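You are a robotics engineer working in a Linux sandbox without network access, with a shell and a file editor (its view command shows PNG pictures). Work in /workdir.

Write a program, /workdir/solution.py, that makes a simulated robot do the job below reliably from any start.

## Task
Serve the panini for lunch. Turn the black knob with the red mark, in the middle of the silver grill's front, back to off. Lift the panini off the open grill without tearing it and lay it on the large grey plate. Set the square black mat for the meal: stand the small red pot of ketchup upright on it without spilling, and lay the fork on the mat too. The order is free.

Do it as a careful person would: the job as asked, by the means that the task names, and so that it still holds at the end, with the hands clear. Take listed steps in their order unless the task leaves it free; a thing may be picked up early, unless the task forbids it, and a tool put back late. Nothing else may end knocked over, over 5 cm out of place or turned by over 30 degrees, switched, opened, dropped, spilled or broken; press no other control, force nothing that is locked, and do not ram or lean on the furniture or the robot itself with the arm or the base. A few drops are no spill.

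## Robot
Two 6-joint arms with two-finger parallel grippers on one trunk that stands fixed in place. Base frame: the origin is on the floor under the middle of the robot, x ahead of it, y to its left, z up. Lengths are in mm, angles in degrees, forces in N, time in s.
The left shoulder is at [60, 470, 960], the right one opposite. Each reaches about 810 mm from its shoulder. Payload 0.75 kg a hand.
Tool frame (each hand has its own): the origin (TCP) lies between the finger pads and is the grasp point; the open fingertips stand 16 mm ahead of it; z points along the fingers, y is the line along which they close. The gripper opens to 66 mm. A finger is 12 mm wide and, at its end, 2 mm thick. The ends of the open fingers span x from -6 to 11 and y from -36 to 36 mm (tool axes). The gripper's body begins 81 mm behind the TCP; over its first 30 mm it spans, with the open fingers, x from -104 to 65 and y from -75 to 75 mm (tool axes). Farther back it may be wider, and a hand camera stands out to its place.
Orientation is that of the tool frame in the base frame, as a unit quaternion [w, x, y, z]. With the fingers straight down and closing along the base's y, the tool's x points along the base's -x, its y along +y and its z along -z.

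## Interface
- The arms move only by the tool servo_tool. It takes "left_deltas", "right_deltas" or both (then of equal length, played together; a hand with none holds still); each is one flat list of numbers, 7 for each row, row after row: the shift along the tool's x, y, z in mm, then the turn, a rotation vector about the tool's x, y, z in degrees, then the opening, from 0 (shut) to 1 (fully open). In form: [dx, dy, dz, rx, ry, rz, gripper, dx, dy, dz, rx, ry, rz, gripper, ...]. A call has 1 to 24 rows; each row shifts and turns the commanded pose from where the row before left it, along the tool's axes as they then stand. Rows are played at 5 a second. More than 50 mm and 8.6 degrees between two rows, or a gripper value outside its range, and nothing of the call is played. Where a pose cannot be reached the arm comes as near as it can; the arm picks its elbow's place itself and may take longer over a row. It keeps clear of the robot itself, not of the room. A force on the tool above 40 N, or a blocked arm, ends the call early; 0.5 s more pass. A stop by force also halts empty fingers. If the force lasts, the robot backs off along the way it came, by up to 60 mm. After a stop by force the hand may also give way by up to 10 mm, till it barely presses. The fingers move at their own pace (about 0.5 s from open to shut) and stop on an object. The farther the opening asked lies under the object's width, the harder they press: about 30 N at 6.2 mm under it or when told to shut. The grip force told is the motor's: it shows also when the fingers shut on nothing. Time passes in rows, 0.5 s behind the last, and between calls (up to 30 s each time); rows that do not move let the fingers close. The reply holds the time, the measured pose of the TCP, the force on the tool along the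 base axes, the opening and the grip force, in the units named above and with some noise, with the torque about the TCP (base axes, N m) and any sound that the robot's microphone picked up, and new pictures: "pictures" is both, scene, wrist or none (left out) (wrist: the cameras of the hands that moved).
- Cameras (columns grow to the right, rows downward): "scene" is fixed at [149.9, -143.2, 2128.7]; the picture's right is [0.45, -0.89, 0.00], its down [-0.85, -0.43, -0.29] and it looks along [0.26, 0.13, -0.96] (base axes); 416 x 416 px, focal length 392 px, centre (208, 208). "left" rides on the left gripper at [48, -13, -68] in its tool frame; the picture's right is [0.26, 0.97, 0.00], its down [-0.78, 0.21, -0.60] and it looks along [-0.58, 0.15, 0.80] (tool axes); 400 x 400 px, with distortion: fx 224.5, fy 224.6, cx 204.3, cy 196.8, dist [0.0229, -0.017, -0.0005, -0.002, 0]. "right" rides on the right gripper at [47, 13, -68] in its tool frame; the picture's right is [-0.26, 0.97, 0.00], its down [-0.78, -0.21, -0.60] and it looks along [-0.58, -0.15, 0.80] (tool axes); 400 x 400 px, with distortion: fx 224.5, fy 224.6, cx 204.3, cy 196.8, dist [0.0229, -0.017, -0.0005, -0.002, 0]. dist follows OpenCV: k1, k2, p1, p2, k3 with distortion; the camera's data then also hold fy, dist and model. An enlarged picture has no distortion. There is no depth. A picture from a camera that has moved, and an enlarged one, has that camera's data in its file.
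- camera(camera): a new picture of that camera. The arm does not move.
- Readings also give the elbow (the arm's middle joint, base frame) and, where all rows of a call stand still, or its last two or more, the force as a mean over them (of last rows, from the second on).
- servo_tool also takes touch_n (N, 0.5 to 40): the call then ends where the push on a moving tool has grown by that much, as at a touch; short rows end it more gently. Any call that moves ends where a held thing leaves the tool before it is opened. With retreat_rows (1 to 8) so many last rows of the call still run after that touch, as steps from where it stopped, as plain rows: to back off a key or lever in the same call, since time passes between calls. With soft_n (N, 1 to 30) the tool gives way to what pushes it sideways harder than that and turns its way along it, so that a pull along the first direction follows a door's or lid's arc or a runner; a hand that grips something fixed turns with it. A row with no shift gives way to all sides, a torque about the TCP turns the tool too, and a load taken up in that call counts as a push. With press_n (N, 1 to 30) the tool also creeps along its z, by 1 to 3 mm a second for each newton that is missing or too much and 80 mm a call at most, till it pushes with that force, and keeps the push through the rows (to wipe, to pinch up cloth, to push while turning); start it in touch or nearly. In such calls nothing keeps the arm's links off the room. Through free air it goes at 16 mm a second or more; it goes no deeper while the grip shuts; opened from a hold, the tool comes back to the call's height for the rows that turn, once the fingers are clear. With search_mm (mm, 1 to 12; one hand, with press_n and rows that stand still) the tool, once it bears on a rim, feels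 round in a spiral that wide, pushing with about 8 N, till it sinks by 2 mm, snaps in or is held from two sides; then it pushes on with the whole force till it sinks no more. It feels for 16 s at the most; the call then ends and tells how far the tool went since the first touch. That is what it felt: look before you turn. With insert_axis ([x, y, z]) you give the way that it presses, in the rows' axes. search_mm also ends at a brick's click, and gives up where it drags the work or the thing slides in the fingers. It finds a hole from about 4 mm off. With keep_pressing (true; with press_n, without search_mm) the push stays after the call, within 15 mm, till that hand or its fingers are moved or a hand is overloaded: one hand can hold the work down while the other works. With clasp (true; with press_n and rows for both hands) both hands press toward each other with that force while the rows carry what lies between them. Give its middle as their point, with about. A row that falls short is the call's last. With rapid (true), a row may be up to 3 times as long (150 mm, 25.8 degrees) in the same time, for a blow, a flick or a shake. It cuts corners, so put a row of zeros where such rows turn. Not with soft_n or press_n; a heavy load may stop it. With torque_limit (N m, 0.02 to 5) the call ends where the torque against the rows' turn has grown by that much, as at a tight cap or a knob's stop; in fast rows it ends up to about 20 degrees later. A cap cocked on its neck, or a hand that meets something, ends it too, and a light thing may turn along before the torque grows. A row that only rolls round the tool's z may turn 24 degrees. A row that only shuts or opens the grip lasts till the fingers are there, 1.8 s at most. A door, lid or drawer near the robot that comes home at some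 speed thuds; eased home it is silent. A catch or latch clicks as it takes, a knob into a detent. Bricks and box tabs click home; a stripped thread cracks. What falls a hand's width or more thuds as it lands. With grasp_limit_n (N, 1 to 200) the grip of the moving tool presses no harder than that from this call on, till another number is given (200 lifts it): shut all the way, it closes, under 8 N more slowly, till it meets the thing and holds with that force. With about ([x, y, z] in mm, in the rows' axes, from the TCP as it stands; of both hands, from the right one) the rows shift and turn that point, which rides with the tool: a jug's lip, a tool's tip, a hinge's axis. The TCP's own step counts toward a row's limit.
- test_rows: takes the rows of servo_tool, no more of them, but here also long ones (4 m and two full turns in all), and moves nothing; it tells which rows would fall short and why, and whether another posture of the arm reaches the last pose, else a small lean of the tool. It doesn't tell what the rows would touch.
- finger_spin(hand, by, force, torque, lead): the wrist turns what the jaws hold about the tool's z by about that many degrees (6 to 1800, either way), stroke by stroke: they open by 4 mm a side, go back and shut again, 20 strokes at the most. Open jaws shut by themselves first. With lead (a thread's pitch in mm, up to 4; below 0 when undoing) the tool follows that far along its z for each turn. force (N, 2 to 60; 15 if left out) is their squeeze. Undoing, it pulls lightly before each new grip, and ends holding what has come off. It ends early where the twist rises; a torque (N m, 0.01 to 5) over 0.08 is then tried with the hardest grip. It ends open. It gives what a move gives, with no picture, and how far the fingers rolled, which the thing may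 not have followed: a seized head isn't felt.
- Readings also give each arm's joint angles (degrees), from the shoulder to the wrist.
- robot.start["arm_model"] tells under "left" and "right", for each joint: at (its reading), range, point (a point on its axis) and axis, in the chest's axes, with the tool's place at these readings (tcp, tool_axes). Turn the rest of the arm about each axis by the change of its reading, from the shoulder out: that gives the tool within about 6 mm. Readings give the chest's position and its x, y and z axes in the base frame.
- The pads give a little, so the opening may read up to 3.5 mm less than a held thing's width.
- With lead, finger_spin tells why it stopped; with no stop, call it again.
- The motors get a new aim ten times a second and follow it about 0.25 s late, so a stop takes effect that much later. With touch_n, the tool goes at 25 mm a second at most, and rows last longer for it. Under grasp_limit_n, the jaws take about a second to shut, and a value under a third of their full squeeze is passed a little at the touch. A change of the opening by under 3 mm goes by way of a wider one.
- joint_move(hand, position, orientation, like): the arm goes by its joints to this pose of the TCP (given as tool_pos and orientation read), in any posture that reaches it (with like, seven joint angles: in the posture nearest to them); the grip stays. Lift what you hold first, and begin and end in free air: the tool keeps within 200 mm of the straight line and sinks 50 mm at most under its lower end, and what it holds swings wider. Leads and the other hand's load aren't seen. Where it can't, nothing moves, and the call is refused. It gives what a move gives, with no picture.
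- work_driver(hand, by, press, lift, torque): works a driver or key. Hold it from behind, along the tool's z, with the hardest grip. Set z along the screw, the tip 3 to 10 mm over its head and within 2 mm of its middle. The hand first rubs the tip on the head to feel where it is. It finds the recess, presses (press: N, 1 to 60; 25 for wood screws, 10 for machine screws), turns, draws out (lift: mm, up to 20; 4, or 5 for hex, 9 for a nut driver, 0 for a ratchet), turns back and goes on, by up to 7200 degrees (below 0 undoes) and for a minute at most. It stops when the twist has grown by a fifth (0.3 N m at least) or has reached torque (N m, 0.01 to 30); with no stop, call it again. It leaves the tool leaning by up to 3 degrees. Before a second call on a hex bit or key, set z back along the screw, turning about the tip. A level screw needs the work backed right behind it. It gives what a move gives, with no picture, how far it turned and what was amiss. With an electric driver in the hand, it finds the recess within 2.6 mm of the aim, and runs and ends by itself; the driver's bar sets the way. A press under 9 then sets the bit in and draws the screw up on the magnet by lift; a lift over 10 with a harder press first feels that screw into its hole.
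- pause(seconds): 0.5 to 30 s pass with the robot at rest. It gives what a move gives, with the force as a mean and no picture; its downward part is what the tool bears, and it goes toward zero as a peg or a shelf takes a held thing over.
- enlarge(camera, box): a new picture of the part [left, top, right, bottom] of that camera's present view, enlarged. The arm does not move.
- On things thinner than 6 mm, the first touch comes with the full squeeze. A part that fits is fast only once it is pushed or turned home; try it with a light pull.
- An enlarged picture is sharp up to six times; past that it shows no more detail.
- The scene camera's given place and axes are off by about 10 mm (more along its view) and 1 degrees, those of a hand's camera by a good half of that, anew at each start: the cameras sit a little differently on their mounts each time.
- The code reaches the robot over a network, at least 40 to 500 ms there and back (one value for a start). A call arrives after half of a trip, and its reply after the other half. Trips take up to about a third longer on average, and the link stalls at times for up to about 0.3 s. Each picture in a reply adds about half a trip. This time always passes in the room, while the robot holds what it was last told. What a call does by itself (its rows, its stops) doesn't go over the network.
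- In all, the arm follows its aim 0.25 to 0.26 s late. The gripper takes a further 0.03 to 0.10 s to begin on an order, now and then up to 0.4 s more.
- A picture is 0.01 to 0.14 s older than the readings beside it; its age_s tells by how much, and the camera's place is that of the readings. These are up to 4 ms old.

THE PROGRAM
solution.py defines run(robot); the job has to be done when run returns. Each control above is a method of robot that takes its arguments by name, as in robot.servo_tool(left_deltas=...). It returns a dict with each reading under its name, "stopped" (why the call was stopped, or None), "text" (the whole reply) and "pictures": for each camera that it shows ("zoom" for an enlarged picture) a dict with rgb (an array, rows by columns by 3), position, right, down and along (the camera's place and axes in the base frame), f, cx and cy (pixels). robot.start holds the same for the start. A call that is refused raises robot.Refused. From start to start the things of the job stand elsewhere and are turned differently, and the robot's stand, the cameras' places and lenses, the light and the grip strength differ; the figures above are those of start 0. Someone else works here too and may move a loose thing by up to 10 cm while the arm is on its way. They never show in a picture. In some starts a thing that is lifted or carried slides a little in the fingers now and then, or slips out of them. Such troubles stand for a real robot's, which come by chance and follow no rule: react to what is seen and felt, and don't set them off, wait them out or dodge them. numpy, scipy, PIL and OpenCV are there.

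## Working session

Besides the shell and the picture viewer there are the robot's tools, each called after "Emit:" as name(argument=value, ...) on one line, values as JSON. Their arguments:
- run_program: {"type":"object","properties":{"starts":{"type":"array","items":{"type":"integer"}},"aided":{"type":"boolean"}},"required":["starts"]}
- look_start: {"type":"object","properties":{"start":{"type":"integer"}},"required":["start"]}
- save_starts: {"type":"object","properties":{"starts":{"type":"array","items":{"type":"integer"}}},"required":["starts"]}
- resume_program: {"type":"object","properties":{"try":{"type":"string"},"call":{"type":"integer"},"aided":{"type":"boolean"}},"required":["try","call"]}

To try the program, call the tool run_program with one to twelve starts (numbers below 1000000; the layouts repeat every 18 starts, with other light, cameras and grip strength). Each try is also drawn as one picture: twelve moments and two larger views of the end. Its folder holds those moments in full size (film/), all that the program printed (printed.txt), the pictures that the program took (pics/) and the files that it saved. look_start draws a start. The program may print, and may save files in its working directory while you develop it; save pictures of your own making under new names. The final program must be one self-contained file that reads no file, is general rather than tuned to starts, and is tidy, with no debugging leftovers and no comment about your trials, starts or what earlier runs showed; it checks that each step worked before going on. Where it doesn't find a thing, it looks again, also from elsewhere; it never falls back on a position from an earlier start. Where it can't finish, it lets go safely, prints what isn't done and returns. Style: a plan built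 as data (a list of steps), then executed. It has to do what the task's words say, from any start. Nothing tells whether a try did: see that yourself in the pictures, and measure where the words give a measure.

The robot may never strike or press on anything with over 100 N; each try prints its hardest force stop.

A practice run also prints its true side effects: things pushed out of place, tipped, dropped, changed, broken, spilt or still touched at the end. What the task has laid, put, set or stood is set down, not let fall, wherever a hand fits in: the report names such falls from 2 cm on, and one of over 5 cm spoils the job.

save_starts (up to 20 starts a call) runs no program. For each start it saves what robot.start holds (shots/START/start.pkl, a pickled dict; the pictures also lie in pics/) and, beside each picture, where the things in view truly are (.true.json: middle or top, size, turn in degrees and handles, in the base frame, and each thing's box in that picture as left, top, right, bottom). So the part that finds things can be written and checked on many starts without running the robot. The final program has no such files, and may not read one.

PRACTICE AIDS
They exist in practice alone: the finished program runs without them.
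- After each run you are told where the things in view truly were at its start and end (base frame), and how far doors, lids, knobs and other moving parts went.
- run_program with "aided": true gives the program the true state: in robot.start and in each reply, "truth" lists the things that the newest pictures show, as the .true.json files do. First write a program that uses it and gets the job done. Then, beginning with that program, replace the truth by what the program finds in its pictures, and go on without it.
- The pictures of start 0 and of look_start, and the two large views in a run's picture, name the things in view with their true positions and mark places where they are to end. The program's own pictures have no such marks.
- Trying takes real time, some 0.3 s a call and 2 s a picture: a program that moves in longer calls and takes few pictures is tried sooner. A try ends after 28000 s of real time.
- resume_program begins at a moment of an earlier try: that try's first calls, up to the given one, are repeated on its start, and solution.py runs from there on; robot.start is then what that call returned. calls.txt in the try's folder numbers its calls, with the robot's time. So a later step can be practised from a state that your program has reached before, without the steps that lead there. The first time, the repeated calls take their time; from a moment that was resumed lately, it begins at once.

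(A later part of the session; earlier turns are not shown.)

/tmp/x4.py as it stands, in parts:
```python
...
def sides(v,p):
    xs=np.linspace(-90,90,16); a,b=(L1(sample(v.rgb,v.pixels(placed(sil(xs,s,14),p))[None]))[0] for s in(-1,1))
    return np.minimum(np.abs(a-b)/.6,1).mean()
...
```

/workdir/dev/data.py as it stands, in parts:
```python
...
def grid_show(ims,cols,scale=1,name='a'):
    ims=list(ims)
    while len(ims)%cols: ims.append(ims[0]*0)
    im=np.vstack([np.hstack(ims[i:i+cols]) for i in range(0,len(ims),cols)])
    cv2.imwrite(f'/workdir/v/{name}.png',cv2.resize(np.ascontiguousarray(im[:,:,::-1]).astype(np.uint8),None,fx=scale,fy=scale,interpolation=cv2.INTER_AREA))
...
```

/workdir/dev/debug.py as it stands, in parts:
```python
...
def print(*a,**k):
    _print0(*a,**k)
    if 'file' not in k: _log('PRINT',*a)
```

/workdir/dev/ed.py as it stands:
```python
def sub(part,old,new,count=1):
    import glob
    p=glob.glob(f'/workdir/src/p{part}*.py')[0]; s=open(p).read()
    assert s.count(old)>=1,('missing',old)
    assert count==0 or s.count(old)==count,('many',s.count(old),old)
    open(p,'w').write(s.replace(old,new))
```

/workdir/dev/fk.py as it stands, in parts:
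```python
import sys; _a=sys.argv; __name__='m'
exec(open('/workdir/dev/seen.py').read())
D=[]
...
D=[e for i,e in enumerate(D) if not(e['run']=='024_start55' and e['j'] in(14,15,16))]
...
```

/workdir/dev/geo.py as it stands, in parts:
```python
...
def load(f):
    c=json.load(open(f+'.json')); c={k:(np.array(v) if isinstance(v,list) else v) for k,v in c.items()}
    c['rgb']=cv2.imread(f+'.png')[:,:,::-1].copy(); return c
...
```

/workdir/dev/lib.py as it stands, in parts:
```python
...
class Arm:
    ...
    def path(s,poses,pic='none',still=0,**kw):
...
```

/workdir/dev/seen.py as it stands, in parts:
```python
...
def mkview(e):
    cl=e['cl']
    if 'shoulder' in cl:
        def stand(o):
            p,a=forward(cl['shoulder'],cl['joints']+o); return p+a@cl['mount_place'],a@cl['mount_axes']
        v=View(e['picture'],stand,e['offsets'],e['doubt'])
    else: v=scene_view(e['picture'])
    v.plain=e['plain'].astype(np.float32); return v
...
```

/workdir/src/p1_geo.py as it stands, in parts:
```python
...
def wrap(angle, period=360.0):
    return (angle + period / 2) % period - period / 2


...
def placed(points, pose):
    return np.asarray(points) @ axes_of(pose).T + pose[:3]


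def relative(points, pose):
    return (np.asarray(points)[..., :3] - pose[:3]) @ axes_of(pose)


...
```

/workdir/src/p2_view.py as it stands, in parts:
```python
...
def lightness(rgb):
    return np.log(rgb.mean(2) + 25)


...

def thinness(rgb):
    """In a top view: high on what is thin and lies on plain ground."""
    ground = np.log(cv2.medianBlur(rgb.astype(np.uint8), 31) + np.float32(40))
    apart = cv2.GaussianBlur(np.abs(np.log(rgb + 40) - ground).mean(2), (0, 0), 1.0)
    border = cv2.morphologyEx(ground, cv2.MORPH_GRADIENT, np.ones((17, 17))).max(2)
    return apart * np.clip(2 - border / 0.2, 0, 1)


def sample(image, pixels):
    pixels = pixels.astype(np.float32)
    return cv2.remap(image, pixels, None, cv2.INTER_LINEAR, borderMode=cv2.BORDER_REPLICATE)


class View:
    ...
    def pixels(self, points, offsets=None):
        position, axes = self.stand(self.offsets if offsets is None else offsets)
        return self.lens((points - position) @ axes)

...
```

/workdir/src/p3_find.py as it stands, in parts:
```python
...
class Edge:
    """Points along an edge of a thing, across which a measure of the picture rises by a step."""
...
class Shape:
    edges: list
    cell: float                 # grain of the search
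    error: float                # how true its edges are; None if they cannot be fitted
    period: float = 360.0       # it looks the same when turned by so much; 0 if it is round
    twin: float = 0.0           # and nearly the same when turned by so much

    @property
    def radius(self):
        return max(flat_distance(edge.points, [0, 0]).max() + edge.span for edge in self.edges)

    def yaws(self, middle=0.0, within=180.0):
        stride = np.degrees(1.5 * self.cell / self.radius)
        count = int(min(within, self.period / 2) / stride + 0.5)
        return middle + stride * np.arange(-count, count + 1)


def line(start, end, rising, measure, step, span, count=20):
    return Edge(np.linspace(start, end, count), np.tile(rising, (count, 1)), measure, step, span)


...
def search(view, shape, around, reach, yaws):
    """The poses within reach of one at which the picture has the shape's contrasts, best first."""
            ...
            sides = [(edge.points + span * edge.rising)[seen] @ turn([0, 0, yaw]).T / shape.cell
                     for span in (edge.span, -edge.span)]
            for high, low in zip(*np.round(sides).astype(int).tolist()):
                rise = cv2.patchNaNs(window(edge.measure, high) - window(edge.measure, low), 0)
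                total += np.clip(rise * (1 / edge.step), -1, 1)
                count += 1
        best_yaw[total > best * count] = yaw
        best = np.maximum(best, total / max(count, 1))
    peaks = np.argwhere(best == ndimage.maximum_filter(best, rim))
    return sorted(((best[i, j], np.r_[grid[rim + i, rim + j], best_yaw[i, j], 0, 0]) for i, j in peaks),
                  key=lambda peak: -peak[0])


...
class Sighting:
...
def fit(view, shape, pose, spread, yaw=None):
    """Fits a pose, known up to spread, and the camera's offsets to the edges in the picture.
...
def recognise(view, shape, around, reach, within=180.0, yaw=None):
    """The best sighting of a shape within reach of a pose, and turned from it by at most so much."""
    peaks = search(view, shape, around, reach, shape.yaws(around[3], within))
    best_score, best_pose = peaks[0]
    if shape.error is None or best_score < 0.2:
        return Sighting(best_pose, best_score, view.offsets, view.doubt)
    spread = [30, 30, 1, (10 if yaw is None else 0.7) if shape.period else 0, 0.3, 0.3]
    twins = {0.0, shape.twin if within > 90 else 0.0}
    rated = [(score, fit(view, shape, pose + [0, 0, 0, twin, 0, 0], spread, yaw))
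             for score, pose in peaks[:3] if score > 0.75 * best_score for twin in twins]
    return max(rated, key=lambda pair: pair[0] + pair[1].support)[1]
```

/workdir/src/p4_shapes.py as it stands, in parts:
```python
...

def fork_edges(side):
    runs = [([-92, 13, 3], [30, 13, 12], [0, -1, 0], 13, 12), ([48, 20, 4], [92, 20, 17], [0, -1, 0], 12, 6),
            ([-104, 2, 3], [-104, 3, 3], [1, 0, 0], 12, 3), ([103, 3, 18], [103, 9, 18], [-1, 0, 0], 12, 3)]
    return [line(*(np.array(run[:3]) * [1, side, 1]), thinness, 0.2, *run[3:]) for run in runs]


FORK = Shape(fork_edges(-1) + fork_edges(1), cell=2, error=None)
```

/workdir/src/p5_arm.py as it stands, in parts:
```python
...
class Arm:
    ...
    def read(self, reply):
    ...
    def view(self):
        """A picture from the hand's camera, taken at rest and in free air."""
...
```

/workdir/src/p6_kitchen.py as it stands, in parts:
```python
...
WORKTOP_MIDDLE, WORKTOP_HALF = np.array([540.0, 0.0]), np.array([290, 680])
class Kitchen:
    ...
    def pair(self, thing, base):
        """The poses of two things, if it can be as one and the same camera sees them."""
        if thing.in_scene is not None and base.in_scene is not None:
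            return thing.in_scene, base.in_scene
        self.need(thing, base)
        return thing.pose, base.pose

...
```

```bash
cd /workdir && cat > /tmp/e4.py <<'EOF'
import sys,re; sys.path.insert(0,'/workdir/dev')
from ed import sub
s=open('/workdir/src/p2_view.py').read()
a=s.index('def thinness'); b=s.index('def sample')
open('/workdir/src/p2_view.py','w').write(s[:a]+'''def roughness(rgb):
    """High where the picture changes quickly, whichever way: polished steel may look dark or light."""
    change = cv2.morphologyEx(np.log(rgb + 40), cv2.MORPH_GRADIENT, np.ones((3, 3))).mean(2)
    return np.log(cv2.GaussianBlur(change, (0, 0), 0.8) + 0.04)


'''+s[b:])
s=open('/workdir/src/p4_shapes.py').read()
a=s.index('def fork_edges'); b=s.index('FORK = Shape'); b=s.index('\n',b)
open('/workdir/src/p4_shapes.py','w').write(s[:a]+'''FORK_LENGTHS = [-97, -60, -25, 10, 22, 38, 55, 75, 95]
FORK_HALF_WIDTHS = [6, 5.5, 4, 2.5, 6, 12, 12.5, 12, 10.5]
FORK_HEIGHTS = [2, 4, 10, 12, 9, 5, 3, 7, 21]
TINE_SPACING = 7.3


def on_fork(x, y):
    return np.stack([x, y, np.interp(x, FORK_LENGTHS, FORK_HEIGHTS)], -1)


def beside_fork(side, distance):
    x = np.r_[np.linspace(-90, 15, 8), np.linspace(36, 86, 6)]
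    return on_fork(x, side * (np.interp(x, FORK_LENGTHS, FORK_HALF_WIDTHS) + distance))


def fork_edges(side):
    flank = beside_fork(side, 4.5)
    return [Edge(flank, np.tile([0, -side, 0], (len(flank), 1)), roughness, 1.3, 5.5),
            line([-109, 3 * side, 2], [-99, 3 * side, 2], [1, 0, 0], roughness, 1.3, 15, count=3),
            line([97, 8 * side, 13], [107, 8 * side, 13], [-1, 0, 0], roughness, 1.3, 17, count=3)]


def fork_detail(view, pose):
    """A fork has evenly spaced tines and, unlike the edge of a thing, mostly the same ground on both sides."""
    def levels(points):
        return lightness(sample(view.rgb, view.pixels(placed(points, pose))))

    x, y = np.mgrid[62:90:2.0, -18:18.5]
    slopes = np.gradient(ndimage.uniform_filter1d(levels(on_fork(x, y)), 4, axis=0), axis=1)
    in_step, overall = (ndimage.uniform_filter1d(part, 27, axis=1)[:, 14:-14]
                        for part in (slopes * np.exp(2j * np.pi * y / TINE_SPACING), np.abs(slopes)))
    tines = (np.abs(in_step).mean(0) / (overall.mean(0) + 0.01)).max()
    left, right = levels(np.stack([beside_fork(1, 14), beside_fork(-1, 14)]))
    return 0.5 * (tines - 0.45) - 0.2 * np.minimum(np.abs(left - right) / 0.65, 1).mean()


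FORK = Shape(fork_edges(-1) + fork_edges(1), cell=2, twin=180, detail=fork_detail)'''+s[b:])
sub(3,'''    error: float                # how true its edges are; None if they cannot be fitted
''','''    error: float = 0.0          # how true its edges are
''')
sub(3,'''    twin: float = 0.0           # and nearly the same when turned by so much
''','''    twin: float = 0.0           # and nearly the same when turned by so much
    detail: Callable = None     # rates what a search has found, where the edges are too faint for a fit
''')
sub(3,"ndimage.maximum_filter(best, rim)","ndimage.maximum_filter(best, 25)")
s=open('/workdir/src/p3_find.py').read()
a=s.index('    peaks = search(view, shape, around, reach, shape.yaws')
open('/workdir/src/p3_find.py','w').write(s[:a]+'''    twins = {0.0, shape.twin if within > 45 else 0.0}
    if shape.detail:
        peaks = [peak for twin in twins
                 for peak in search(view, shape, around, reach, shape.yaws(around[3] + twin, min(within, 90)))[:16]]
        return max((Sighting(pose, score + shape.detail(view, pose), view.offsets, view.doubt) for score, pose in peaks),
                   key=lambda sighting: sighting.support)
    peaks = search(view, shape, around, reach, shape.yaws(around[3], within))
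    best_score, best_pose = peaks[0]
    if best_score < 0.2:
        return Sighting(best_pose, best_score, view.offsets, view.doubt)
    spread = [30, 30, 1, (10 if yaw is None else 0.7) if shape.period else 0, 0.3, 0.3]
    rated = [(score, fit(view, shape, pose + [0, 0, 0, twin, 0, 0], spread, yaw))
             for score, pose in peaks[:3] if score > 0.75 * best_score for twin in twins]
    return max(rated, key=lambda pair: pair[0] + pair[1].support)[1]
''')
EOF
python /tmp/e4.py; cat > /tmp/x5.py <<'EOF'
exec(open('/workdir/dev/fk.py').read())
K={'scene':[i for i,e in enumerate(D) if e['kind']=='scene'],'far':[i for i,e in enumerate(D) if e['kind']=='hand55']}
K['115']=[i+1 for i in K['far']]; K['55']=[i+2 for i in K['far']]
def job(a):
    k,i=a; e=D[i]; v=mkview(e); t=e['true']
    if k=='scene': s=recognise(v,FORK,np.r_[540,0,913,0,0,0],WORKTOP_HALF)
    else: s=recognise(v,FORK,t+[0,0,2,3,0,0],*{'far':(55,50),'115':(20,10),'55':(20,10)}[k])
    return [i,s.support,*relative(s.pose,t)[:2],wrap(s.pose[3]-t[3])]
import multiprocessing as mp; cv2.setNumThreads(1); job.__module__='__main__'
with mp.Pool(2) as p:
    for k in K:
        t0=time.time(); o=np.array(p.map(job,[(k,i) for i in K[k]])); lim=45 if k=='scene' else 9
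        bad=(np.abs(o[:,3])>lim)|(np.abs(o[:,2])>lim+12)|(np.abs(o[:,4])>7)|(o[:,1]<.55)
        print(k,'%.1fs'%((time.time()-t0)*2/len(o)),'support',np.percentile(o[~bad,1],[0,10,50]).round(2).tolist(),o[~bad,2:].mean(0),o[~bad,2:].std(0),'bad',o[bad].round(2).tolist())
EOF
python /tmp/x5.py; python - <<'EOF'
exec(open('/workdir/dev/fk.py').read())
ims=[]
for r,pp,pn in(('40',(348,227),(718,-318)),('45',(306,208),(718,-318)),('58',(348,227),(718,-318)),('56',(332,108),(718,-468))):
    S=load('023_start'+r); v=mkview(S[0])
    for p,h in((np.r_[pp,930],80),(np.r_[pn,1030],120)):
        u,w=v.pixels(p*1.).astype(int); ims.append(cv2.resize(v.picture['rgb'][max(w-h,0):w+h,max(u-h,0):u+h],(300,300),interpolation=cv2.INTER_CUBIC))
grid_show(ims[0::2]+ims[1::2],4)
EOF
```

```text
scene 5.8s support [0.68, 0.78, 0.95] [-4.5 -0.7  0.4] [12.9 13.8  1.6] bad [[13.0, 0.64, -11.76, -24.49, 172.89]]
far 0.3s support [0.55, 0.61, 0.78] [ 1.7 -0.1  1. ] [7.3 3.5 1.5] bad [[14.0, 0.08, 11.02, 59.15, 11.3], [27.0, 0.29, -3.81, -2.34, -5.3], [31.0, 0.28, -4.47, 0.19, -170.09], [56.0, 0.7, 32.92, -3.47, -5.3]]
115 0.0s support [0.58, 0.68, 0.81] [-0.4  0.6 -0.3] [9.4 3.3 1.4] bad [[15.0, -0.15, -11.66, 19.08, -6.68], [28.0, 0.41, 2.34, -3.81, 1.62], [99.0, 0.79, 6.35, -19.89, 12.68]]
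55 0.0s support [0.56, 0.63, 0.74] [-2.2  0.1 -0.1] [8.7 2.9 2.1] bad [[16.0, 0.78, -10.6, -16.96, -2.53], [29.0, 0.4, 4.51, -5.63, 1.62], [67.0, 0.27, 3.85, -1.1, 0.23]]
```

View /workdir/v/a.png

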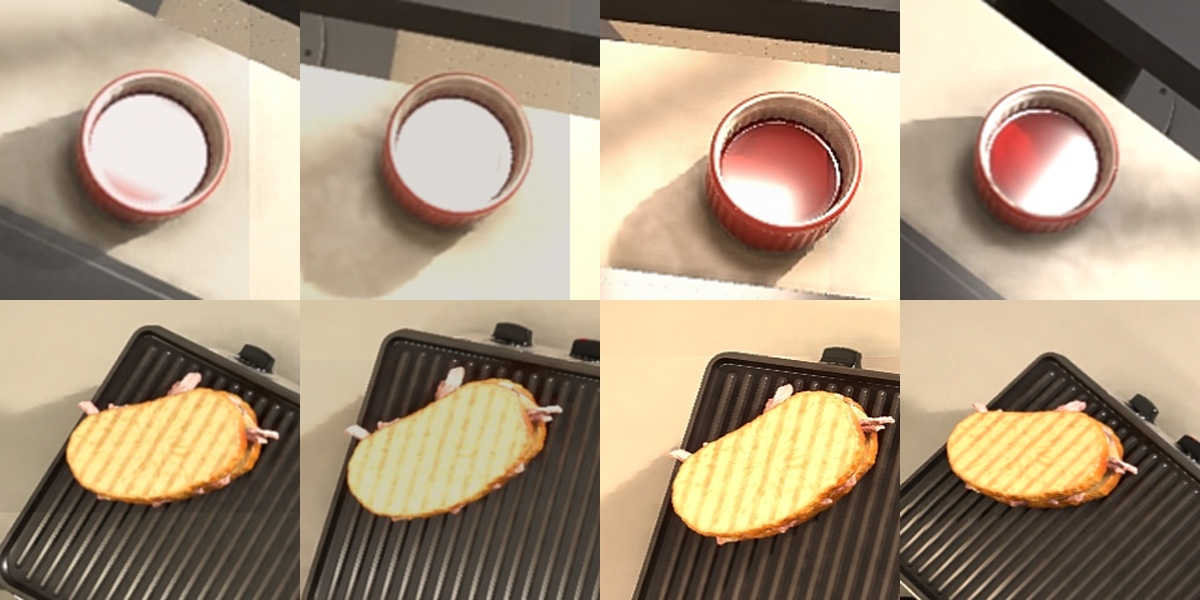

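```bash
cd /workdir && ls -la src dev && wc -l src/* && cat src/p1* src/p2*
```

```text
dev:
total 340
drwxr-xr-x  3 agent agent   4096 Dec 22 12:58 .
drwxr-xr-x 10 agent agent   4096 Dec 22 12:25 ..
drwxr-xr-x  2 agent agent   4096 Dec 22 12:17 __pycache__
-rw-r--r--  1 agent agent    301 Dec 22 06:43 build.py
-rw-r--r--  1 agent agent   2014 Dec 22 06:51 bundle.py
-rw-r--r--  1 agent agent   4003 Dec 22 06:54 bundle2.py
-rw-r--r--  1 agent agent   1923 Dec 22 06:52 data.py
-rw-r--r--  1 agent agent   2395 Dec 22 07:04 debug.py
-rw-r--r--  1 agent agent   1067 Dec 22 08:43 drags.py
-rw-r--r--  1 agent agent    267 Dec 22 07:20 ed.py
-rw-r--r--  1 agent agent  38912 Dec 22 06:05 err.pkl
-rw-r--r--  1 agent agent   2694 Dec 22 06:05 err.py
-rw-r--r--  1 agent agent   1090 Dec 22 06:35 err2.py
-rw-r--r--  1 agent agent   3286 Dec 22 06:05 fing.pkl
-rw-r--r--  1 agent agent   2800 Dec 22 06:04 fing.py
-rw-r--r--  1 agent agent   1125 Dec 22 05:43 fitlag.py
-rw-r--r--  1 agent agent   1402 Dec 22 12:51 fk.py
-rw-r--r--  1 agent agent   7165 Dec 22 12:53 fk2.py
-rw-r--r--  1 agent agent 115103 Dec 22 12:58 fkc.pkl
-rw-r--r--  1 agent agent    541 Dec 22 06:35 fm.py
-rw-r--r--  1 agent agent   3058 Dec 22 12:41 forkdata.py
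-rw-r--r--  1 agent agent   2062 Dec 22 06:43 gather.py
-rw-r--r--  1 agent agent   1357 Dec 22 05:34 geo.py
-rw-r--r--  1 agent agent   1377 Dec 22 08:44 infl.py
-rw-r--r--  1 agent agent   1341 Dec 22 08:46 infl2.py
-rw-r--r--  1 agent agent   1603 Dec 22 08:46 infl3.py
-rw-r--r--  1 agent agent   2359 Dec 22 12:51 kin.py
-rw-r--r--  1 agent agent   1376 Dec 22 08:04 knob.py
-rw-r--r--  1 agent agent   7004 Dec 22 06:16 lib.py
-rw-r--r--  1 agent agent    566 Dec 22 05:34 mk.py
-rw-r--r--  1 agent agent    427 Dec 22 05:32 mont.py
-rw-r--r--  1 agent agent    899 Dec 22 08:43 mounts.py
-rw-r--r--  1 agent agent    382 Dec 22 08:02 multi.py
-rw-r--r--  1 agent agent   1373 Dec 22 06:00 ov.py
-rw-r--r--  1 agent agent    489 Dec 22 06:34 pm.pkl
-rw-r--r--  1 agent agent   2315 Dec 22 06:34 pm.py
-rw-r--r--  1 agent agent   1813 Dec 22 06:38 pm2.pkl
-rw-r--r--  1 agent agent   3236 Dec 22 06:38 pm2.py
-rw-r--r--  1 agent agent    762 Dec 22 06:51 sceneoff.pkl
-rw-r--r--  1 agent agent   2052 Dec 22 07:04 seen.py
-rw-r--r--  1 agent agent   1165 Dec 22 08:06 sumlog.py
-rw-r--r--  1 agent agent   1242 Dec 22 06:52 t1.py
-rw-r--r--  1 agent agent   1008 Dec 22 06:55 t2.py
-rw-r--r--  1 agent agent    603 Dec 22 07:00 t3.py
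-rw-r--r--  1 agent agent   1059 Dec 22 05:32 tr.py
-rw-r--r--  1 agent agent   2768 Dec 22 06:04 vis.py

src:
total 80
drwxr-xr-x  2 agent agent  4096 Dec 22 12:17 .
drwxr-xr-x 10 agent agent  4096 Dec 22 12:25 ..
-rw-r--r--  1 agent agent  3430 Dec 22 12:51 p1_geo.py
-rw-r--r--  1 agent agent  4510 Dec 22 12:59 p2_view.py
-rw-r--r--  1 agent agent  8966 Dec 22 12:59 p3_find.py
-rw-r--r--  1 agent agent  4625 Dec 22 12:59 p4_shapes.py
-rw-r--r--  1 agent agent 10053 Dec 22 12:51 p5_arm.py
-rw-r--r--  1 agent agent  7256 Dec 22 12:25 p6_kitchen.py
-rw-r--r--  1 agent agent  7210 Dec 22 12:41 p7_grill.py
-rw-r--r--  1 agent agent  7091 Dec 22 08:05 p8_mat.py
-rw-r--r--  1 agent agent  2032 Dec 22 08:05 p9_plan.py
   95 src/p1_geo.py
  102 src/p2_view.py
  176 src/p3_find.py
  102 src/p4_shapes.py
  208 src/p5_arm.py
  154 src/p6_kitchen.py
  159 src/p7_grill.py
  159 src/p8_mat.py
   58 src/p9_plan.py
 1213 total
"""Serves the panini: grill off, panini on the plate, ketchup pot and fork on the mat.

Lengths are in mm and angles in degrees, in the base frame. The scene camera finds the things;
the hand cameras measure them closely and, in doing so, the offsets of the arms' joints.
"""
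import functools
import itertools
from dataclasses import dataclass, field
from typing import Callable

import cv2
import numpy as np
from scipy import linalg, ndimage, optimize, signal
from scipy.spatial.transform import Rotation

UP = np.array([0.0, 0.0, 1.0])
COUNTER = 910.0


class Trouble(Exception):
    """A step did not go as planned; it may be tried again."""


# ---------------------------------------------------------------- geometry

def turn(vector):
    return cv2.Rodrigues(np.radians(np.asarray(vector, float)))[0]


def turn_vector(matrix):
    return Rotation.from_matrix(matrix).as_rotvec(degrees=True)


def wrap(angle, period=360.0):
    return (angle + period / 2) % period - period / 2


def heading(yaw):
    yaw = np.radians(yaw)
    return np.stack([np.cos(yaw), np.sin(yaw), np.zeros_like(yaw)], -1)


def bearing(vector):
    return np.degrees(np.arctan2(vector[..., 1], vector[..., 0]))


def flat_distance(a, b):
    return np.linalg.norm(np.asarray(a)[..., :2] - np.asarray(b)[..., :2], axis=-1)


def attitude(yaw, pitch, roll=0.0):
    """Tool axes; pitch is below the horizontal, and at roll 0 the camera is underneath."""
    return turn([0, 0, yaw]) @ turn([0, 90 + pitch, 0]) @ turn([0, 0, roll])


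def axes_of(pose):
    """A thing's pose is x, y, z, yaw and two small tilts about the base's x and y."""
    return turn([pose[4], pose[5], 0]) @ turn([0, 0, pose[3]])


def placed(points, pose):
    return np.asarray(points) @ axes_of(pose).T + pose[:3]


def relative(points, pose):
    return (np.asarray(points)[..., :3] - pose[:3]) @ axes_of(pose)


UPPER_ARM, FOREARM, HAND, ELBOW_SKEW = 305.9, 300.0, 199.7, 11.3
LOWEST_JOINTS, HIGHEST_JOINTS = [-172, -101, 5, -172, -102, -172], [172, 67, 175, 172, 123, 172]


def forward(shoulder, joints):
    """Place and axes of the tool."""
    base = turn([0, 0, joints[0]])
    upper = base @ turn([0, joints[1] + ELBOW_SKEW, 0])
    fore = base @ turn([0, joints[1] + joints[2], 0])
    axes = fore @ turn([0, 0, joints[3]]) @ turn([0, joints[4], 0]) @ turn([0, 0, joints[5]])
    return shoulder + UPPER_ARM * upper[:, 2] + FOREARM * fore[:, 2] + HAND * axes[:, 2], axes


def inverse(shoulder, place, axes, near):
    """The joints nearest to those given that put the tool there, or as far out as the arm goes."""
    wrist = place - HAND * axes[:, 2] - shoulder
    span = min(np.linalg.norm(wrist), UPPER_ARM + FOREARM - 1)
    bend = np.arccos((span**2 - UPPER_ARM**2 - FOREARM**2) / (2 * UPPER_ARM * FOREARM))
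    rise = np.arccos((span**2 + UPPER_ARM**2 - FOREARM**2) / (2 * UPPER_ARM * span))
    lean = np.arctan2(np.hypot(wrist[0], wrist[1]), wrist[2]) - rise
    arm = [bearing(wrist), np.degrees(lean) - ELBOW_SKEW, np.degrees(bend) + ELBOW_SKEW]
    rest = (turn([0, 0, arm[0]]) @ turn([0, arm[1] + arm[2], 0])).T @ axes
    twist = bearing(rest[:, 2])
    flex = np.degrees(np.arccos(np.clip(rest[2, 2], -1, 1)))
    roll = np.degrees(np.arctan2(rest[2, 1], -rest[2, 0]))
    postures = [arm + [twist, flex, roll], arm + [wrap(twist + 180), -flex, wrap(roll + 180)]]
    return min(np.array(postures), key=lambda joints: np.abs(joints - near).sum())


# ---------------------------------------------------------------- pictures

def lightness(rgb):
    return np.log(rgb.mean(2) + 25)


def redness(rgb):
    return np.log(rgb[..., 0] + 20) - np.log(rgb[..., 1] + 20)


def warmth(rgb):
    return (rgb[..., 0] - rgb[..., 2]) / 128


def paleness(rgb):
    """High on the beige counter, also in shadow, and low on grey china."""
    return 2 * np.log(rgb[..., 0] + 20) - 1.5 * np.log(rgb[..., 2] + 20)


def roughness(rgb):
    """High where the picture changes quickly, whichever way: polished steel may look dark or light."""
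    change = cv2.morphologyEx(np.log(rgb + 40), cv2.MORPH_GRADIENT, np.ones((3, 3))).mean(2)
    return np.log(cv2.GaussianBlur(change, (0, 0), 0.8) + 0.04)


def sample(image, pixels):
    pixels = pixels.astype(np.float32)
    return cv2.remap(image, pixels, None, cv2.INTER_LINEAR, borderMode=cv2.BORDER_REPLICATE)


class View:
    """A picture and where it was taken from.

    stand(offsets) gives the camera's place and axes; the six offsets are known only up to the
    covariance doubt, and are fitted along with the thing that is seen.
    """

    def __init__(self, picture, stand, offsets, doubt):
        self.picture, self.stand, self.offsets, self.doubt = picture, stand, offsets, doubt
        self.rgb = picture["rgb"].astype(np.float32)
        self.plain = np.pad(np.ones(np.subtract(self.rgb.shape[:2], 6), np.float32), 3)

    def lens(self, points):
        """Pixels of points given in the camera's own axes."""
        picture = self.picture
        depth = np.maximum(points[..., 2], 1e-3)
        x, y = points[..., 0] / depth, points[..., 1] / depth
        if "dist" in picture:
            k1, k2, p1, p2, _ = picture["dist"]
            r2 = np.minimum(x * x + y * y, 2.5)
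            gain = 1 + k1 * r2 + k2 * r2 * r2 + 2 * p1 * y + 2 * p2 * x
            x, y = x * gain + p2 * r2, y * gain + p1 * r2
        return np.stack([picture["f"] * x + picture["cx"],
                         picture.get("fy", picture["f"]) * y + picture["cy"]], -1).clip(-9e3, 9e3)

    def pixels(self, points, offsets=None):
        position, axes = self.stand(self.offsets if offsets is None else offsets)
        return self.lens((points - position) @ axes)

    def shows(self, pixels):
        return sample(self.plain, np.atleast_3d(pixels.T).T).reshape(pixels.shape[:-1]) > 0.99

    def hide(self, pixels):
        cv2.fillConvexPoly(self.plain, cv2.convexHull(pixels.astype(np.int32)), 0)

    def pixels_per_mm(self, place):
        return self.picture["f"] / np.linalg.norm(place[:3] - self.stand(self.offsets)[0])


def scene_view(picture):
    position = np.array(picture["position"], float)
    axes = np.stack([picture["right"], picture["down"], picture["along"]], 1)
    return View(picture, lambda offsets: (position + offsets[:3], turn(offsets[3:]) @ axes),
                np.zeros(6), np.diag([0.5, 0.5, 10, 0.05, 0.05, 0.05]) ** 2)


def close_up(robot, place, half_size):
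    """An enlarged part of the scene picture around a place."""
    whole = scene_view(robot.start["pictures"]["scene"])
    size = min(int(2 * half_size * whole.pixels_per_mm(place)), len(whole.rgb))
    left, top = np.clip(whole.pixels(place[:3]) - size / 2, 0, len(whole.rgb) - size).astype(int).tolist()
    return scene_view(robot.enlarge(camera="scene", box=[left, top, left + size, top + size])["pictures"]["zoom"])


def mosaic(robot, tiles=3):
    """The whole scene picture at a finer grain, put together from enlarged parts."""
    whole = robot.camera(camera="scene")["pictures"]["scene"]
    size = len(whole["rgb"])
    fine = dict(whole, f=whole["f"] * tiles, cx=whole["cx"] * tiles, cy=whole["cy"] * tiles)
    rgb = cv2.resize(whole["rgb"], None, fx=tiles, fy=tiles)
    cuts = np.linspace(0, size, tiles + 1).round().astype(int).tolist()
    for (left, right), (top, bottom) in itertools.product(zip(cuts, cuts[1:]), repeat=2):
        part = robot.enlarge(camera="scene", box=[left, top, right, bottom])["pictures"]["zoom"]
        gain = fine["f"] / part["f"]
        warp = np.array([[gain, 0, fine["cx"] - gain * part["cx"]],
                         [0, gain, fine["cy"] - gain * part["cy"]]])
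        exposure = whole["rgb"][top:bottom, left:right].mean((0, 1)) / (part["rgb"].mean((0, 1)) + 0.1)
        tile = (part["rgb"] * exposure).clip(0, 255).astype(np.uint8)
        cv2.warpAffine(tile, warp, rgb.shape[1::-1], rgb, borderMode=cv2.BORDER_TRANSPARENT)
    return scene_view(dict(fine, rgb=rgb))
```

```bash
cd /workdir && cat src/p3* src/p4*
```

```text
# ---------------------------------------------------------------- finding a shape in a picture

@dataclass
class Edge:
    """Points along an edge of a thing, across which a measure of the picture rises by a step."""
    points: np.ndarray
    rising: np.ndarray
    measure: Callable
    step: float
    span: float                 # how far to each side the two levels are compared in a search
    facing: np.ndarray = None   # seen only from the side to which this points


@dataclass
class Shape:
    edges: list
    cell: float                 # grain of the search
    error: float = 0.0          # how true its edges are
    period: float = 360.0       # it looks the same when turned by so much; 0 if it is round
    twin: float = 0.0           # and nearly the same when turned by so much
    detail: Callable = None     # rates what a search has found, where the edges are too faint for a fit

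    @property
    def radius(self):
        return max(flat_distance(edge.points, [0, 0]).max() + edge.span for edge in self.edges)

    def yaws(self, middle=0.0, within=180.0):
        stride = np.degrees(1.5 * self.cell / self.radius)
        count = int(min(within, self.period / 2) / stride + 0.5)
        return middle + stride * np.arange(-count, count + 1)


def line(start, end, rising, measure, step, span, count=20):
    return Edge(np.linspace(start, end, count), np.tile(rising, (count, 1)), measure, step, span)


def outline(points, outward, measure, step, span, facing=0, overhang=0.0):
    """A closed edge, anticlockwise from above; outward and facing are 1 for out and -1 for in."""
    along = np.roll(points, -1, 0) - np.roll(points, 1, 0)
    out = np.cross(along, UP) / np.linalg.norm(along, axis=1, keepdims=True)
    return Edge(points, outward * out, measure, step, span, facing * out - overhang * UP if facing else None)


def oval(length, width, z, count=40):
    return heading(np.linspace(0, 360, count, endpoint=False)) * [length, width, 0] + z * UP


def facing_camera(view, edge, pose):
    if edge.facing is None:
        return np.ones(len(edge.points), bool)
    sight = view.stand(view.offsets)[0] - placed(edge.points, pose)
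    return (sight * (edge.facing @ axes_of(pose).T)).sum(1) > 0


def search(view, shape, around, reach, yaws):
    """The poses within reach of one at which the picture has the shape's contrasts, best first."""
    inner = np.ceil(np.broadcast_to(reach, 2) / shape.cell).astype(int)
    rim = int(shape.radius / shape.cell) + 2
    xs, ys = (around[i] + shape.cell * np.arange(-inner[i] - rim, inner[i] + rim + 1) for i in (0, 1))
    grid = np.stack(np.broadcast_arrays(xs[:, None], ys, around[2]), -1)
    rgb = cv2.GaussianBlur(view.rgb, (0, 0), max(0.3, 0.3 * shape.cell * view.pixels_per_mm(around)))

    @functools.lru_cache(None)
    def top_view(measure, level):
        pixels = view.pixels(grid + level * shape.cell * UP)
        return np.where(view.shows(pixels), measure(sample(rgb, pixels)), np.nan).astype(np.float32)

    def window(measure, cells):
        x, y, level = cells
        return top_view(measure, level)[rim + x:, rim + y:][:2 * inner[0] + 1, :2 * inner[1] + 1]

    best = np.full(2 * inner + 1, -1.0)
    best_yaw = np.zeros_like(best)
    for yaw in yaws:
        total, count = np.zeros(best.shape, np.float32), 0
        for edge in shape.edges:
            seen = facing_camera(view, edge, np.r_[around[:3], yaw, 0, 0])
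            sides = [(edge.points + span * edge.rising)[seen] @ turn([0, 0, yaw]).T / shape.cell
                     for span in (edge.span, -edge.span)]
            for high, low in zip(*np.round(sides).astype(int).tolist()):
                rise = cv2.patchNaNs(window(edge.measure, high) - window(edge.measure, low), 0)
                total += np.clip(rise * (1 / edge.step), -1, 1)
                count += 1
        best_yaw[total > best * count] = yaw
        best = np.maximum(best, total / max(count, 1))
    peaks = np.argwhere(best == ndimage.maximum_filter(best, 25))
    return sorted(((best[i, j], np.r_[grid[rim + i, rim + j], best_yaw[i, j], 0, 0]) for i, j in peaks),
                  key=lambda peak: -peak[0])


def trace(view, edge, image, pose, offsets, reach):
    """Where an edge really runs near its points: the points, their pixels, normals, and how many were looked for."""
    points, axes = placed(edge.points, pose), axes_of(pose)
    pixels = view.pixels(points, offsets)
    along = np.gradient(pixels, axis=0)
    along /= np.linalg.norm(along, axis=1, keepdims=True) + 1e-9
    normal = along[:, ::-1] * [1, -1]
    normal *= np.sign(((view.pixels(points + edge.rising @ axes.T, offsets) - pixels) * normal).sum(1))[:, None]
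    ticks = np.arange(-reach - 2, reach + 2.1, 0.5)
    across = pixels[:, None] + ticks[:, None] * normal[:, None]
    profile = np.mean([sample(image, across + side * along[:, None]) for side in (-1, 0, 1)], 0)
    slope = 2 * ndimage.gaussian_filter1d(profile, 1.5, axis=1, order=1)
    peak = (np.minimum(slope, edge.step) + 0.1 * slope) * np.exp(-0.5 * (ticks / reach) ** 2)
    peak[slope < ndimage.maximum_filter1d(slope, 3, axis=1)] = 0
    rows, at = np.arange(len(pixels)), peak[:, 2:-2].argmax(1) + 2
    before, top, after = (slope[rows, at + side] for side in (-1, 0, 1))
    shift = ticks[at] + 0.25 * np.clip((before - after) / np.minimum(before - 2 * top + after, -1e-9), -1, 1)
    sought = view.shows(across[:, [0, len(ticks) // 2, -1]]).all(1) & facing_camera(view, edge, pose)
    found = sought & (peak[rows, at] > 0) & (top > 0.12 * edge.step)
    return edge.points[found], (pixels + shift[:, None] * normal)[found], normal[found], sought.sum()


@dataclass
class Sighting:
    pose: np.ndarray
    support: float              # the share of the shape's edges that the picture bears out
    offsets: np.ndarray
    doubt: np.ndarray


def fit(view, shape, pose, spread, yaw=None):
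    """Fits a pose, known up to spread, and the camera's offsets to the edges in the picture.

    With yaw, the thing is known to be turned by that, however it looks at first.
    """
    prior = np.r_[pose, view.offsets]
    root = linalg.block_diag(np.diag(spread), np.linalg.cholesky(view.doubt))
    images = {measure: measure(view.rgb) for measure in {edge.measure for edge in shape.edges}}
    scale = view.pixels_per_mm(pose)
    noise = np.hypot(0.5, shape.error * scale)
    widest = 2 + 1.5 * shape.cell * scale
    change = np.zeros(12)
    if yaw is not None:
        prior[3], change[3] = yaw, (pose[3] - yaw) / spread[3]
    for reach in np.geomspace(max(widest, 3 * noise), 3 * noise, 5):
        state = prior + root @ change
        traces = [trace(view, edge, images[edge.measure], state[:6], state[6:], reach) for edge in shape.edges]
        points, pixels, normals = (np.vstack([part[i] for part in traces]) for i in range(3))
        if len(points) < 12:
            return Sighting(pose, 0.0, view.offsets, view.doubt)

        def misses(state):
            return ((view.pixels(placed(points, state[:6]), state[6:]) - pixels) * normals).sum(1)

        miss = misses(state)
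        slopes = np.stack([misses(state + 1e-3 * column) - miss for column in root.T], 1) / 1e-3
        step = np.zeros(12)
        for _ in range(8):
            weights = 40 / len(points) / noise**2 / (1 + ((miss + slopes @ step) * 3 / reach) ** 2)
            information = slopes.T @ (slopes * weights[:, None]) + np.eye(12)
            step = -np.linalg.solve(information, slopes.T @ (weights * miss) + change)
        change += step
    state = prior + root @ change
    sought = max(sum(part[3] for part in traces), 0.4 * sum(len(edge.points) for edge in shape.edges))
    support = (np.abs(misses(state)) < 2 * noise).sum() / sought
    return Sighting(state[:6], support, state[6:], (root @ np.linalg.solve(information, root.T))[6:, 6:])


def recognise(view, shape, around, reach, within=180.0, yaw=None):
    """The best sighting of a shape within reach of a pose, and turned from it by at most so much."""
    twins = {0.0, shape.twin if within > 45 else 0.0}
    if shape.detail:
        peaks = [peak for twin in twins
                 for peak in search(view, shape, around, reach, shape.yaws(around[3] + twin, min(within, 90)))[:16]]
        return max((Sighting(pose, score + shape.detail(view, pose), view.offsets, view.doubt) for score, pose in peaks),
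                   key=lambda sighting: sighting.support)
    peaks = search(view, shape, around, reach, shape.yaws(around[3], within))
    best_score, best_pose = peaks[0]
    if best_score < 0.2:
        return Sighting(best_pose, best_score, view.offsets, view.doubt)
    spread = [30, 30, 1, (10 if yaw is None else 0.7) if shape.period else 0, 0.3, 0.3]
    rated = [(score, fit(view, shape, pose + [0, 0, 0, twin, 0, 0], spread, yaw))
             for score, pose in peaks[:3] if score > 0.75 * best_score for twin in twins]
    return max(rated, key=lambda pair: pair[0] + pair[1].support)[1]


# ---------------------------------------------------------------- what the things look like

FULL_OPENING = 66.0
FINGER_HULL = np.array([[10, -1, 18], [-5, -1, 18], [10, 4, 18], [22, 24, -39], [30, 30, -45], [0, 40, -60],
                        [-18, -1, -54]])


def finger_edges(side):
    y = FULL_OPENING / 2 + 0.85
    runs = [([8.2, y + 0.7, 14], [13.6, y + 9.4, -10], [0, 1, 1]), ([6.2, y, 16], [-1.2, y, 16], [0, -1, 0]),
            ([-3.1, y, 14], [-8.9, y, -18], [0, -1, 0])]
    return [line(*(np.array(run) * [1, side, 1]), lightness, 0.3, 1.2, 10) for run in runs]


FINGERS = Shape(finger_edges(-1) + finger_edges(1), cell=1.0, error=0.1)


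def rectangle(length, width, z, corner, *contrast):
    """The four sides of a dark rectangle with these half sizes."""
    edges = []
    for yaw, (out, half) in zip((0, 90, 180, 270), [(length, width), (width, length)] * 2):
        ends = np.array([[out, corner - half, z], [out, half - corner, z]]) @ turn([0, 0, yaw]).T
        edges.append(line(*ends, heading(yaw), lightness, *contrast, count=16))
    return edges


PANEL_AXES = turn([0, 10, 0]) @ [[0, 0, -1], [1, 0, 0], [0, 1, 0]]     # left, up and out of the grill's front
KNOB = np.array([-122.0, 1.0, -48.3])                                   # from the middle of the grill plate


def on_panel(edge):
    edge.points, edge.rising = KNOB + edge.points @ PANEL_AXES.T, edge.rising @ PANEL_AXES.T
    return edge


GRILL_PLATE = rectangle(119.5, 159, -4, 40, 0.3, 7)
PANEL = [on_panel(edge) for edge in (
    outline(oval(19.5, 19.5, 3.1, 30), 1, lightness, 0.4, 4),
    outline(oval(19.3, 19.3, 3.1, 30) + [-72, -1.3, 0], 1, lightness, 0.4, 4),
    outline(oval(19.0, 19.0, 2.6, 30) + [71, 0, 0], -1, lightness, 0.3, 3),
    line([-110, 37.8, 3.1], [110, 37.8, 3.1], [0, -1, 0], lightness, 0.4, 4),
    line([-100, -37.8, -1.8], [100, -37.8, -1.8], [0, 1, 0], lightness, 0.2, 3, count=10))]

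GRILL = Shape(GRILL_PLATE, cell=6, error=2.0, period=180)
GRILL_FRONT = Shape(PANEL, cell=2, error=0.3)
MAT = Shape(rectangle(150, 145, -2, 15, 0.4, 10), cell=8, error=1.2, period=180, twin=90)
PLATE = Shape([outline(oval(135.5, 135.5, 17, 60), 1, paleness, 0.15, 7)], cell=5, error=1.5, period=0)
POT = Shape([outline(oval(42.6, 42.6, 46.3), 1, redness, 0.3, 2.5),
             outline(oval(38, 38, 19), -1, redness, 0.6, 4, facing=-1),
             outline(oval(42, 42, 1.3), -1, redness, 0.6, 4, facing=1, overhang=0.2)], cell=2, error=0.8, period=0)

BREAD = np.array([[69, -9], [62, 12], [44, 29], [17, 40], [-10, 44], [-35, 41], [-55, 34], [-67, 20], [-71, 0],
                  [-66, -21], [-50, -35], [-25, -38], [0, -38], [26, -41], [50, -38], [65, -26]], float)


def slice_edge(z, facing):
    points = signal.resample(BREAD, 48)
    return outline(np.c_[points, np.full(48, z)], -1, warmth, 0.3, 5, facing)


PANINI = Shape([slice_edge(40, facing=-1), slice_edge(5, facing=1)], cell=3, error=1.5, twin=180)


FORK_LENGTHS = [-97, -60, -25, 10, 22, 38, 55, 75, 95]
FORK_HALF_WIDTHS = [6, 5.5, 4, 2.5, 6, 12, 12.5, 12, 10.5]
FORK_HEIGHTS = [2, 4, 10, 12, 9, 5, 3, 7, 21]
TINE_SPACING = 7.3


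def on_fork(x, y):
    return np.stack([x, y, np.interp(x, FORK_LENGTHS, FORK_HEIGHTS)], -1)


def beside_fork(side, distance):
    x = np.r_[np.linspace(-90, 15, 8), np.linspace(36, 86, 6)]
    return on_fork(x, side * (np.interp(x, FORK_LENGTHS, FORK_HALF_WIDTHS) + distance))


def fork_edges(side):
    flank = beside_fork(side, 4.5)
    return [Edge(flank, np.tile([0, -side, 0], (len(flank), 1)), roughness, 1.3, 5.5),
            line([-109, 3 * side, 2], [-99, 3 * side, 2], [1, 0, 0], roughness, 1.3, 15, count=3),
            line([97, 8 * side, 13], [107, 8 * side, 13], [-1, 0, 0], roughness, 1.3, 17, count=3)]


def fork_detail(view, pose):
    """A fork has evenly spaced tines and, unlike the edge of a thing, mostly the same ground on both sides."""
    def levels(points):
        return lightness(sample(view.rgb, view.pixels(placed(points, pose))))

    x, y = np.mgrid[62:90:2.0, -18:18.5]
    slopes = np.gradient(ndimage.uniform_filter1d(levels(on_fork(x, y)), 4, axis=0), axis=1)
    in_step, overall = (ndimage.uniform_filter1d(part, 27, axis=1)[:, 14:-14]
                        for part in (slopes * np.exp(2j * np.pi * y / TINE_SPACING), np.abs(slopes)))
    tines = (np.abs(in_step).mean(0) / (overall.mean(0) + 0.01)).max()
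    left, right = levels(np.stack([beside_fork(1, 14), beside_fork(-1, 14)]))
    return 0.5 * (tines - 0.45) - 0.2 * np.minimum(np.abs(left - right) / 0.65, 1).mean()


FORK = Shape(fork_edges(-1) + fork_edges(1), cell=2, twin=180, detail=fork_detail)
```

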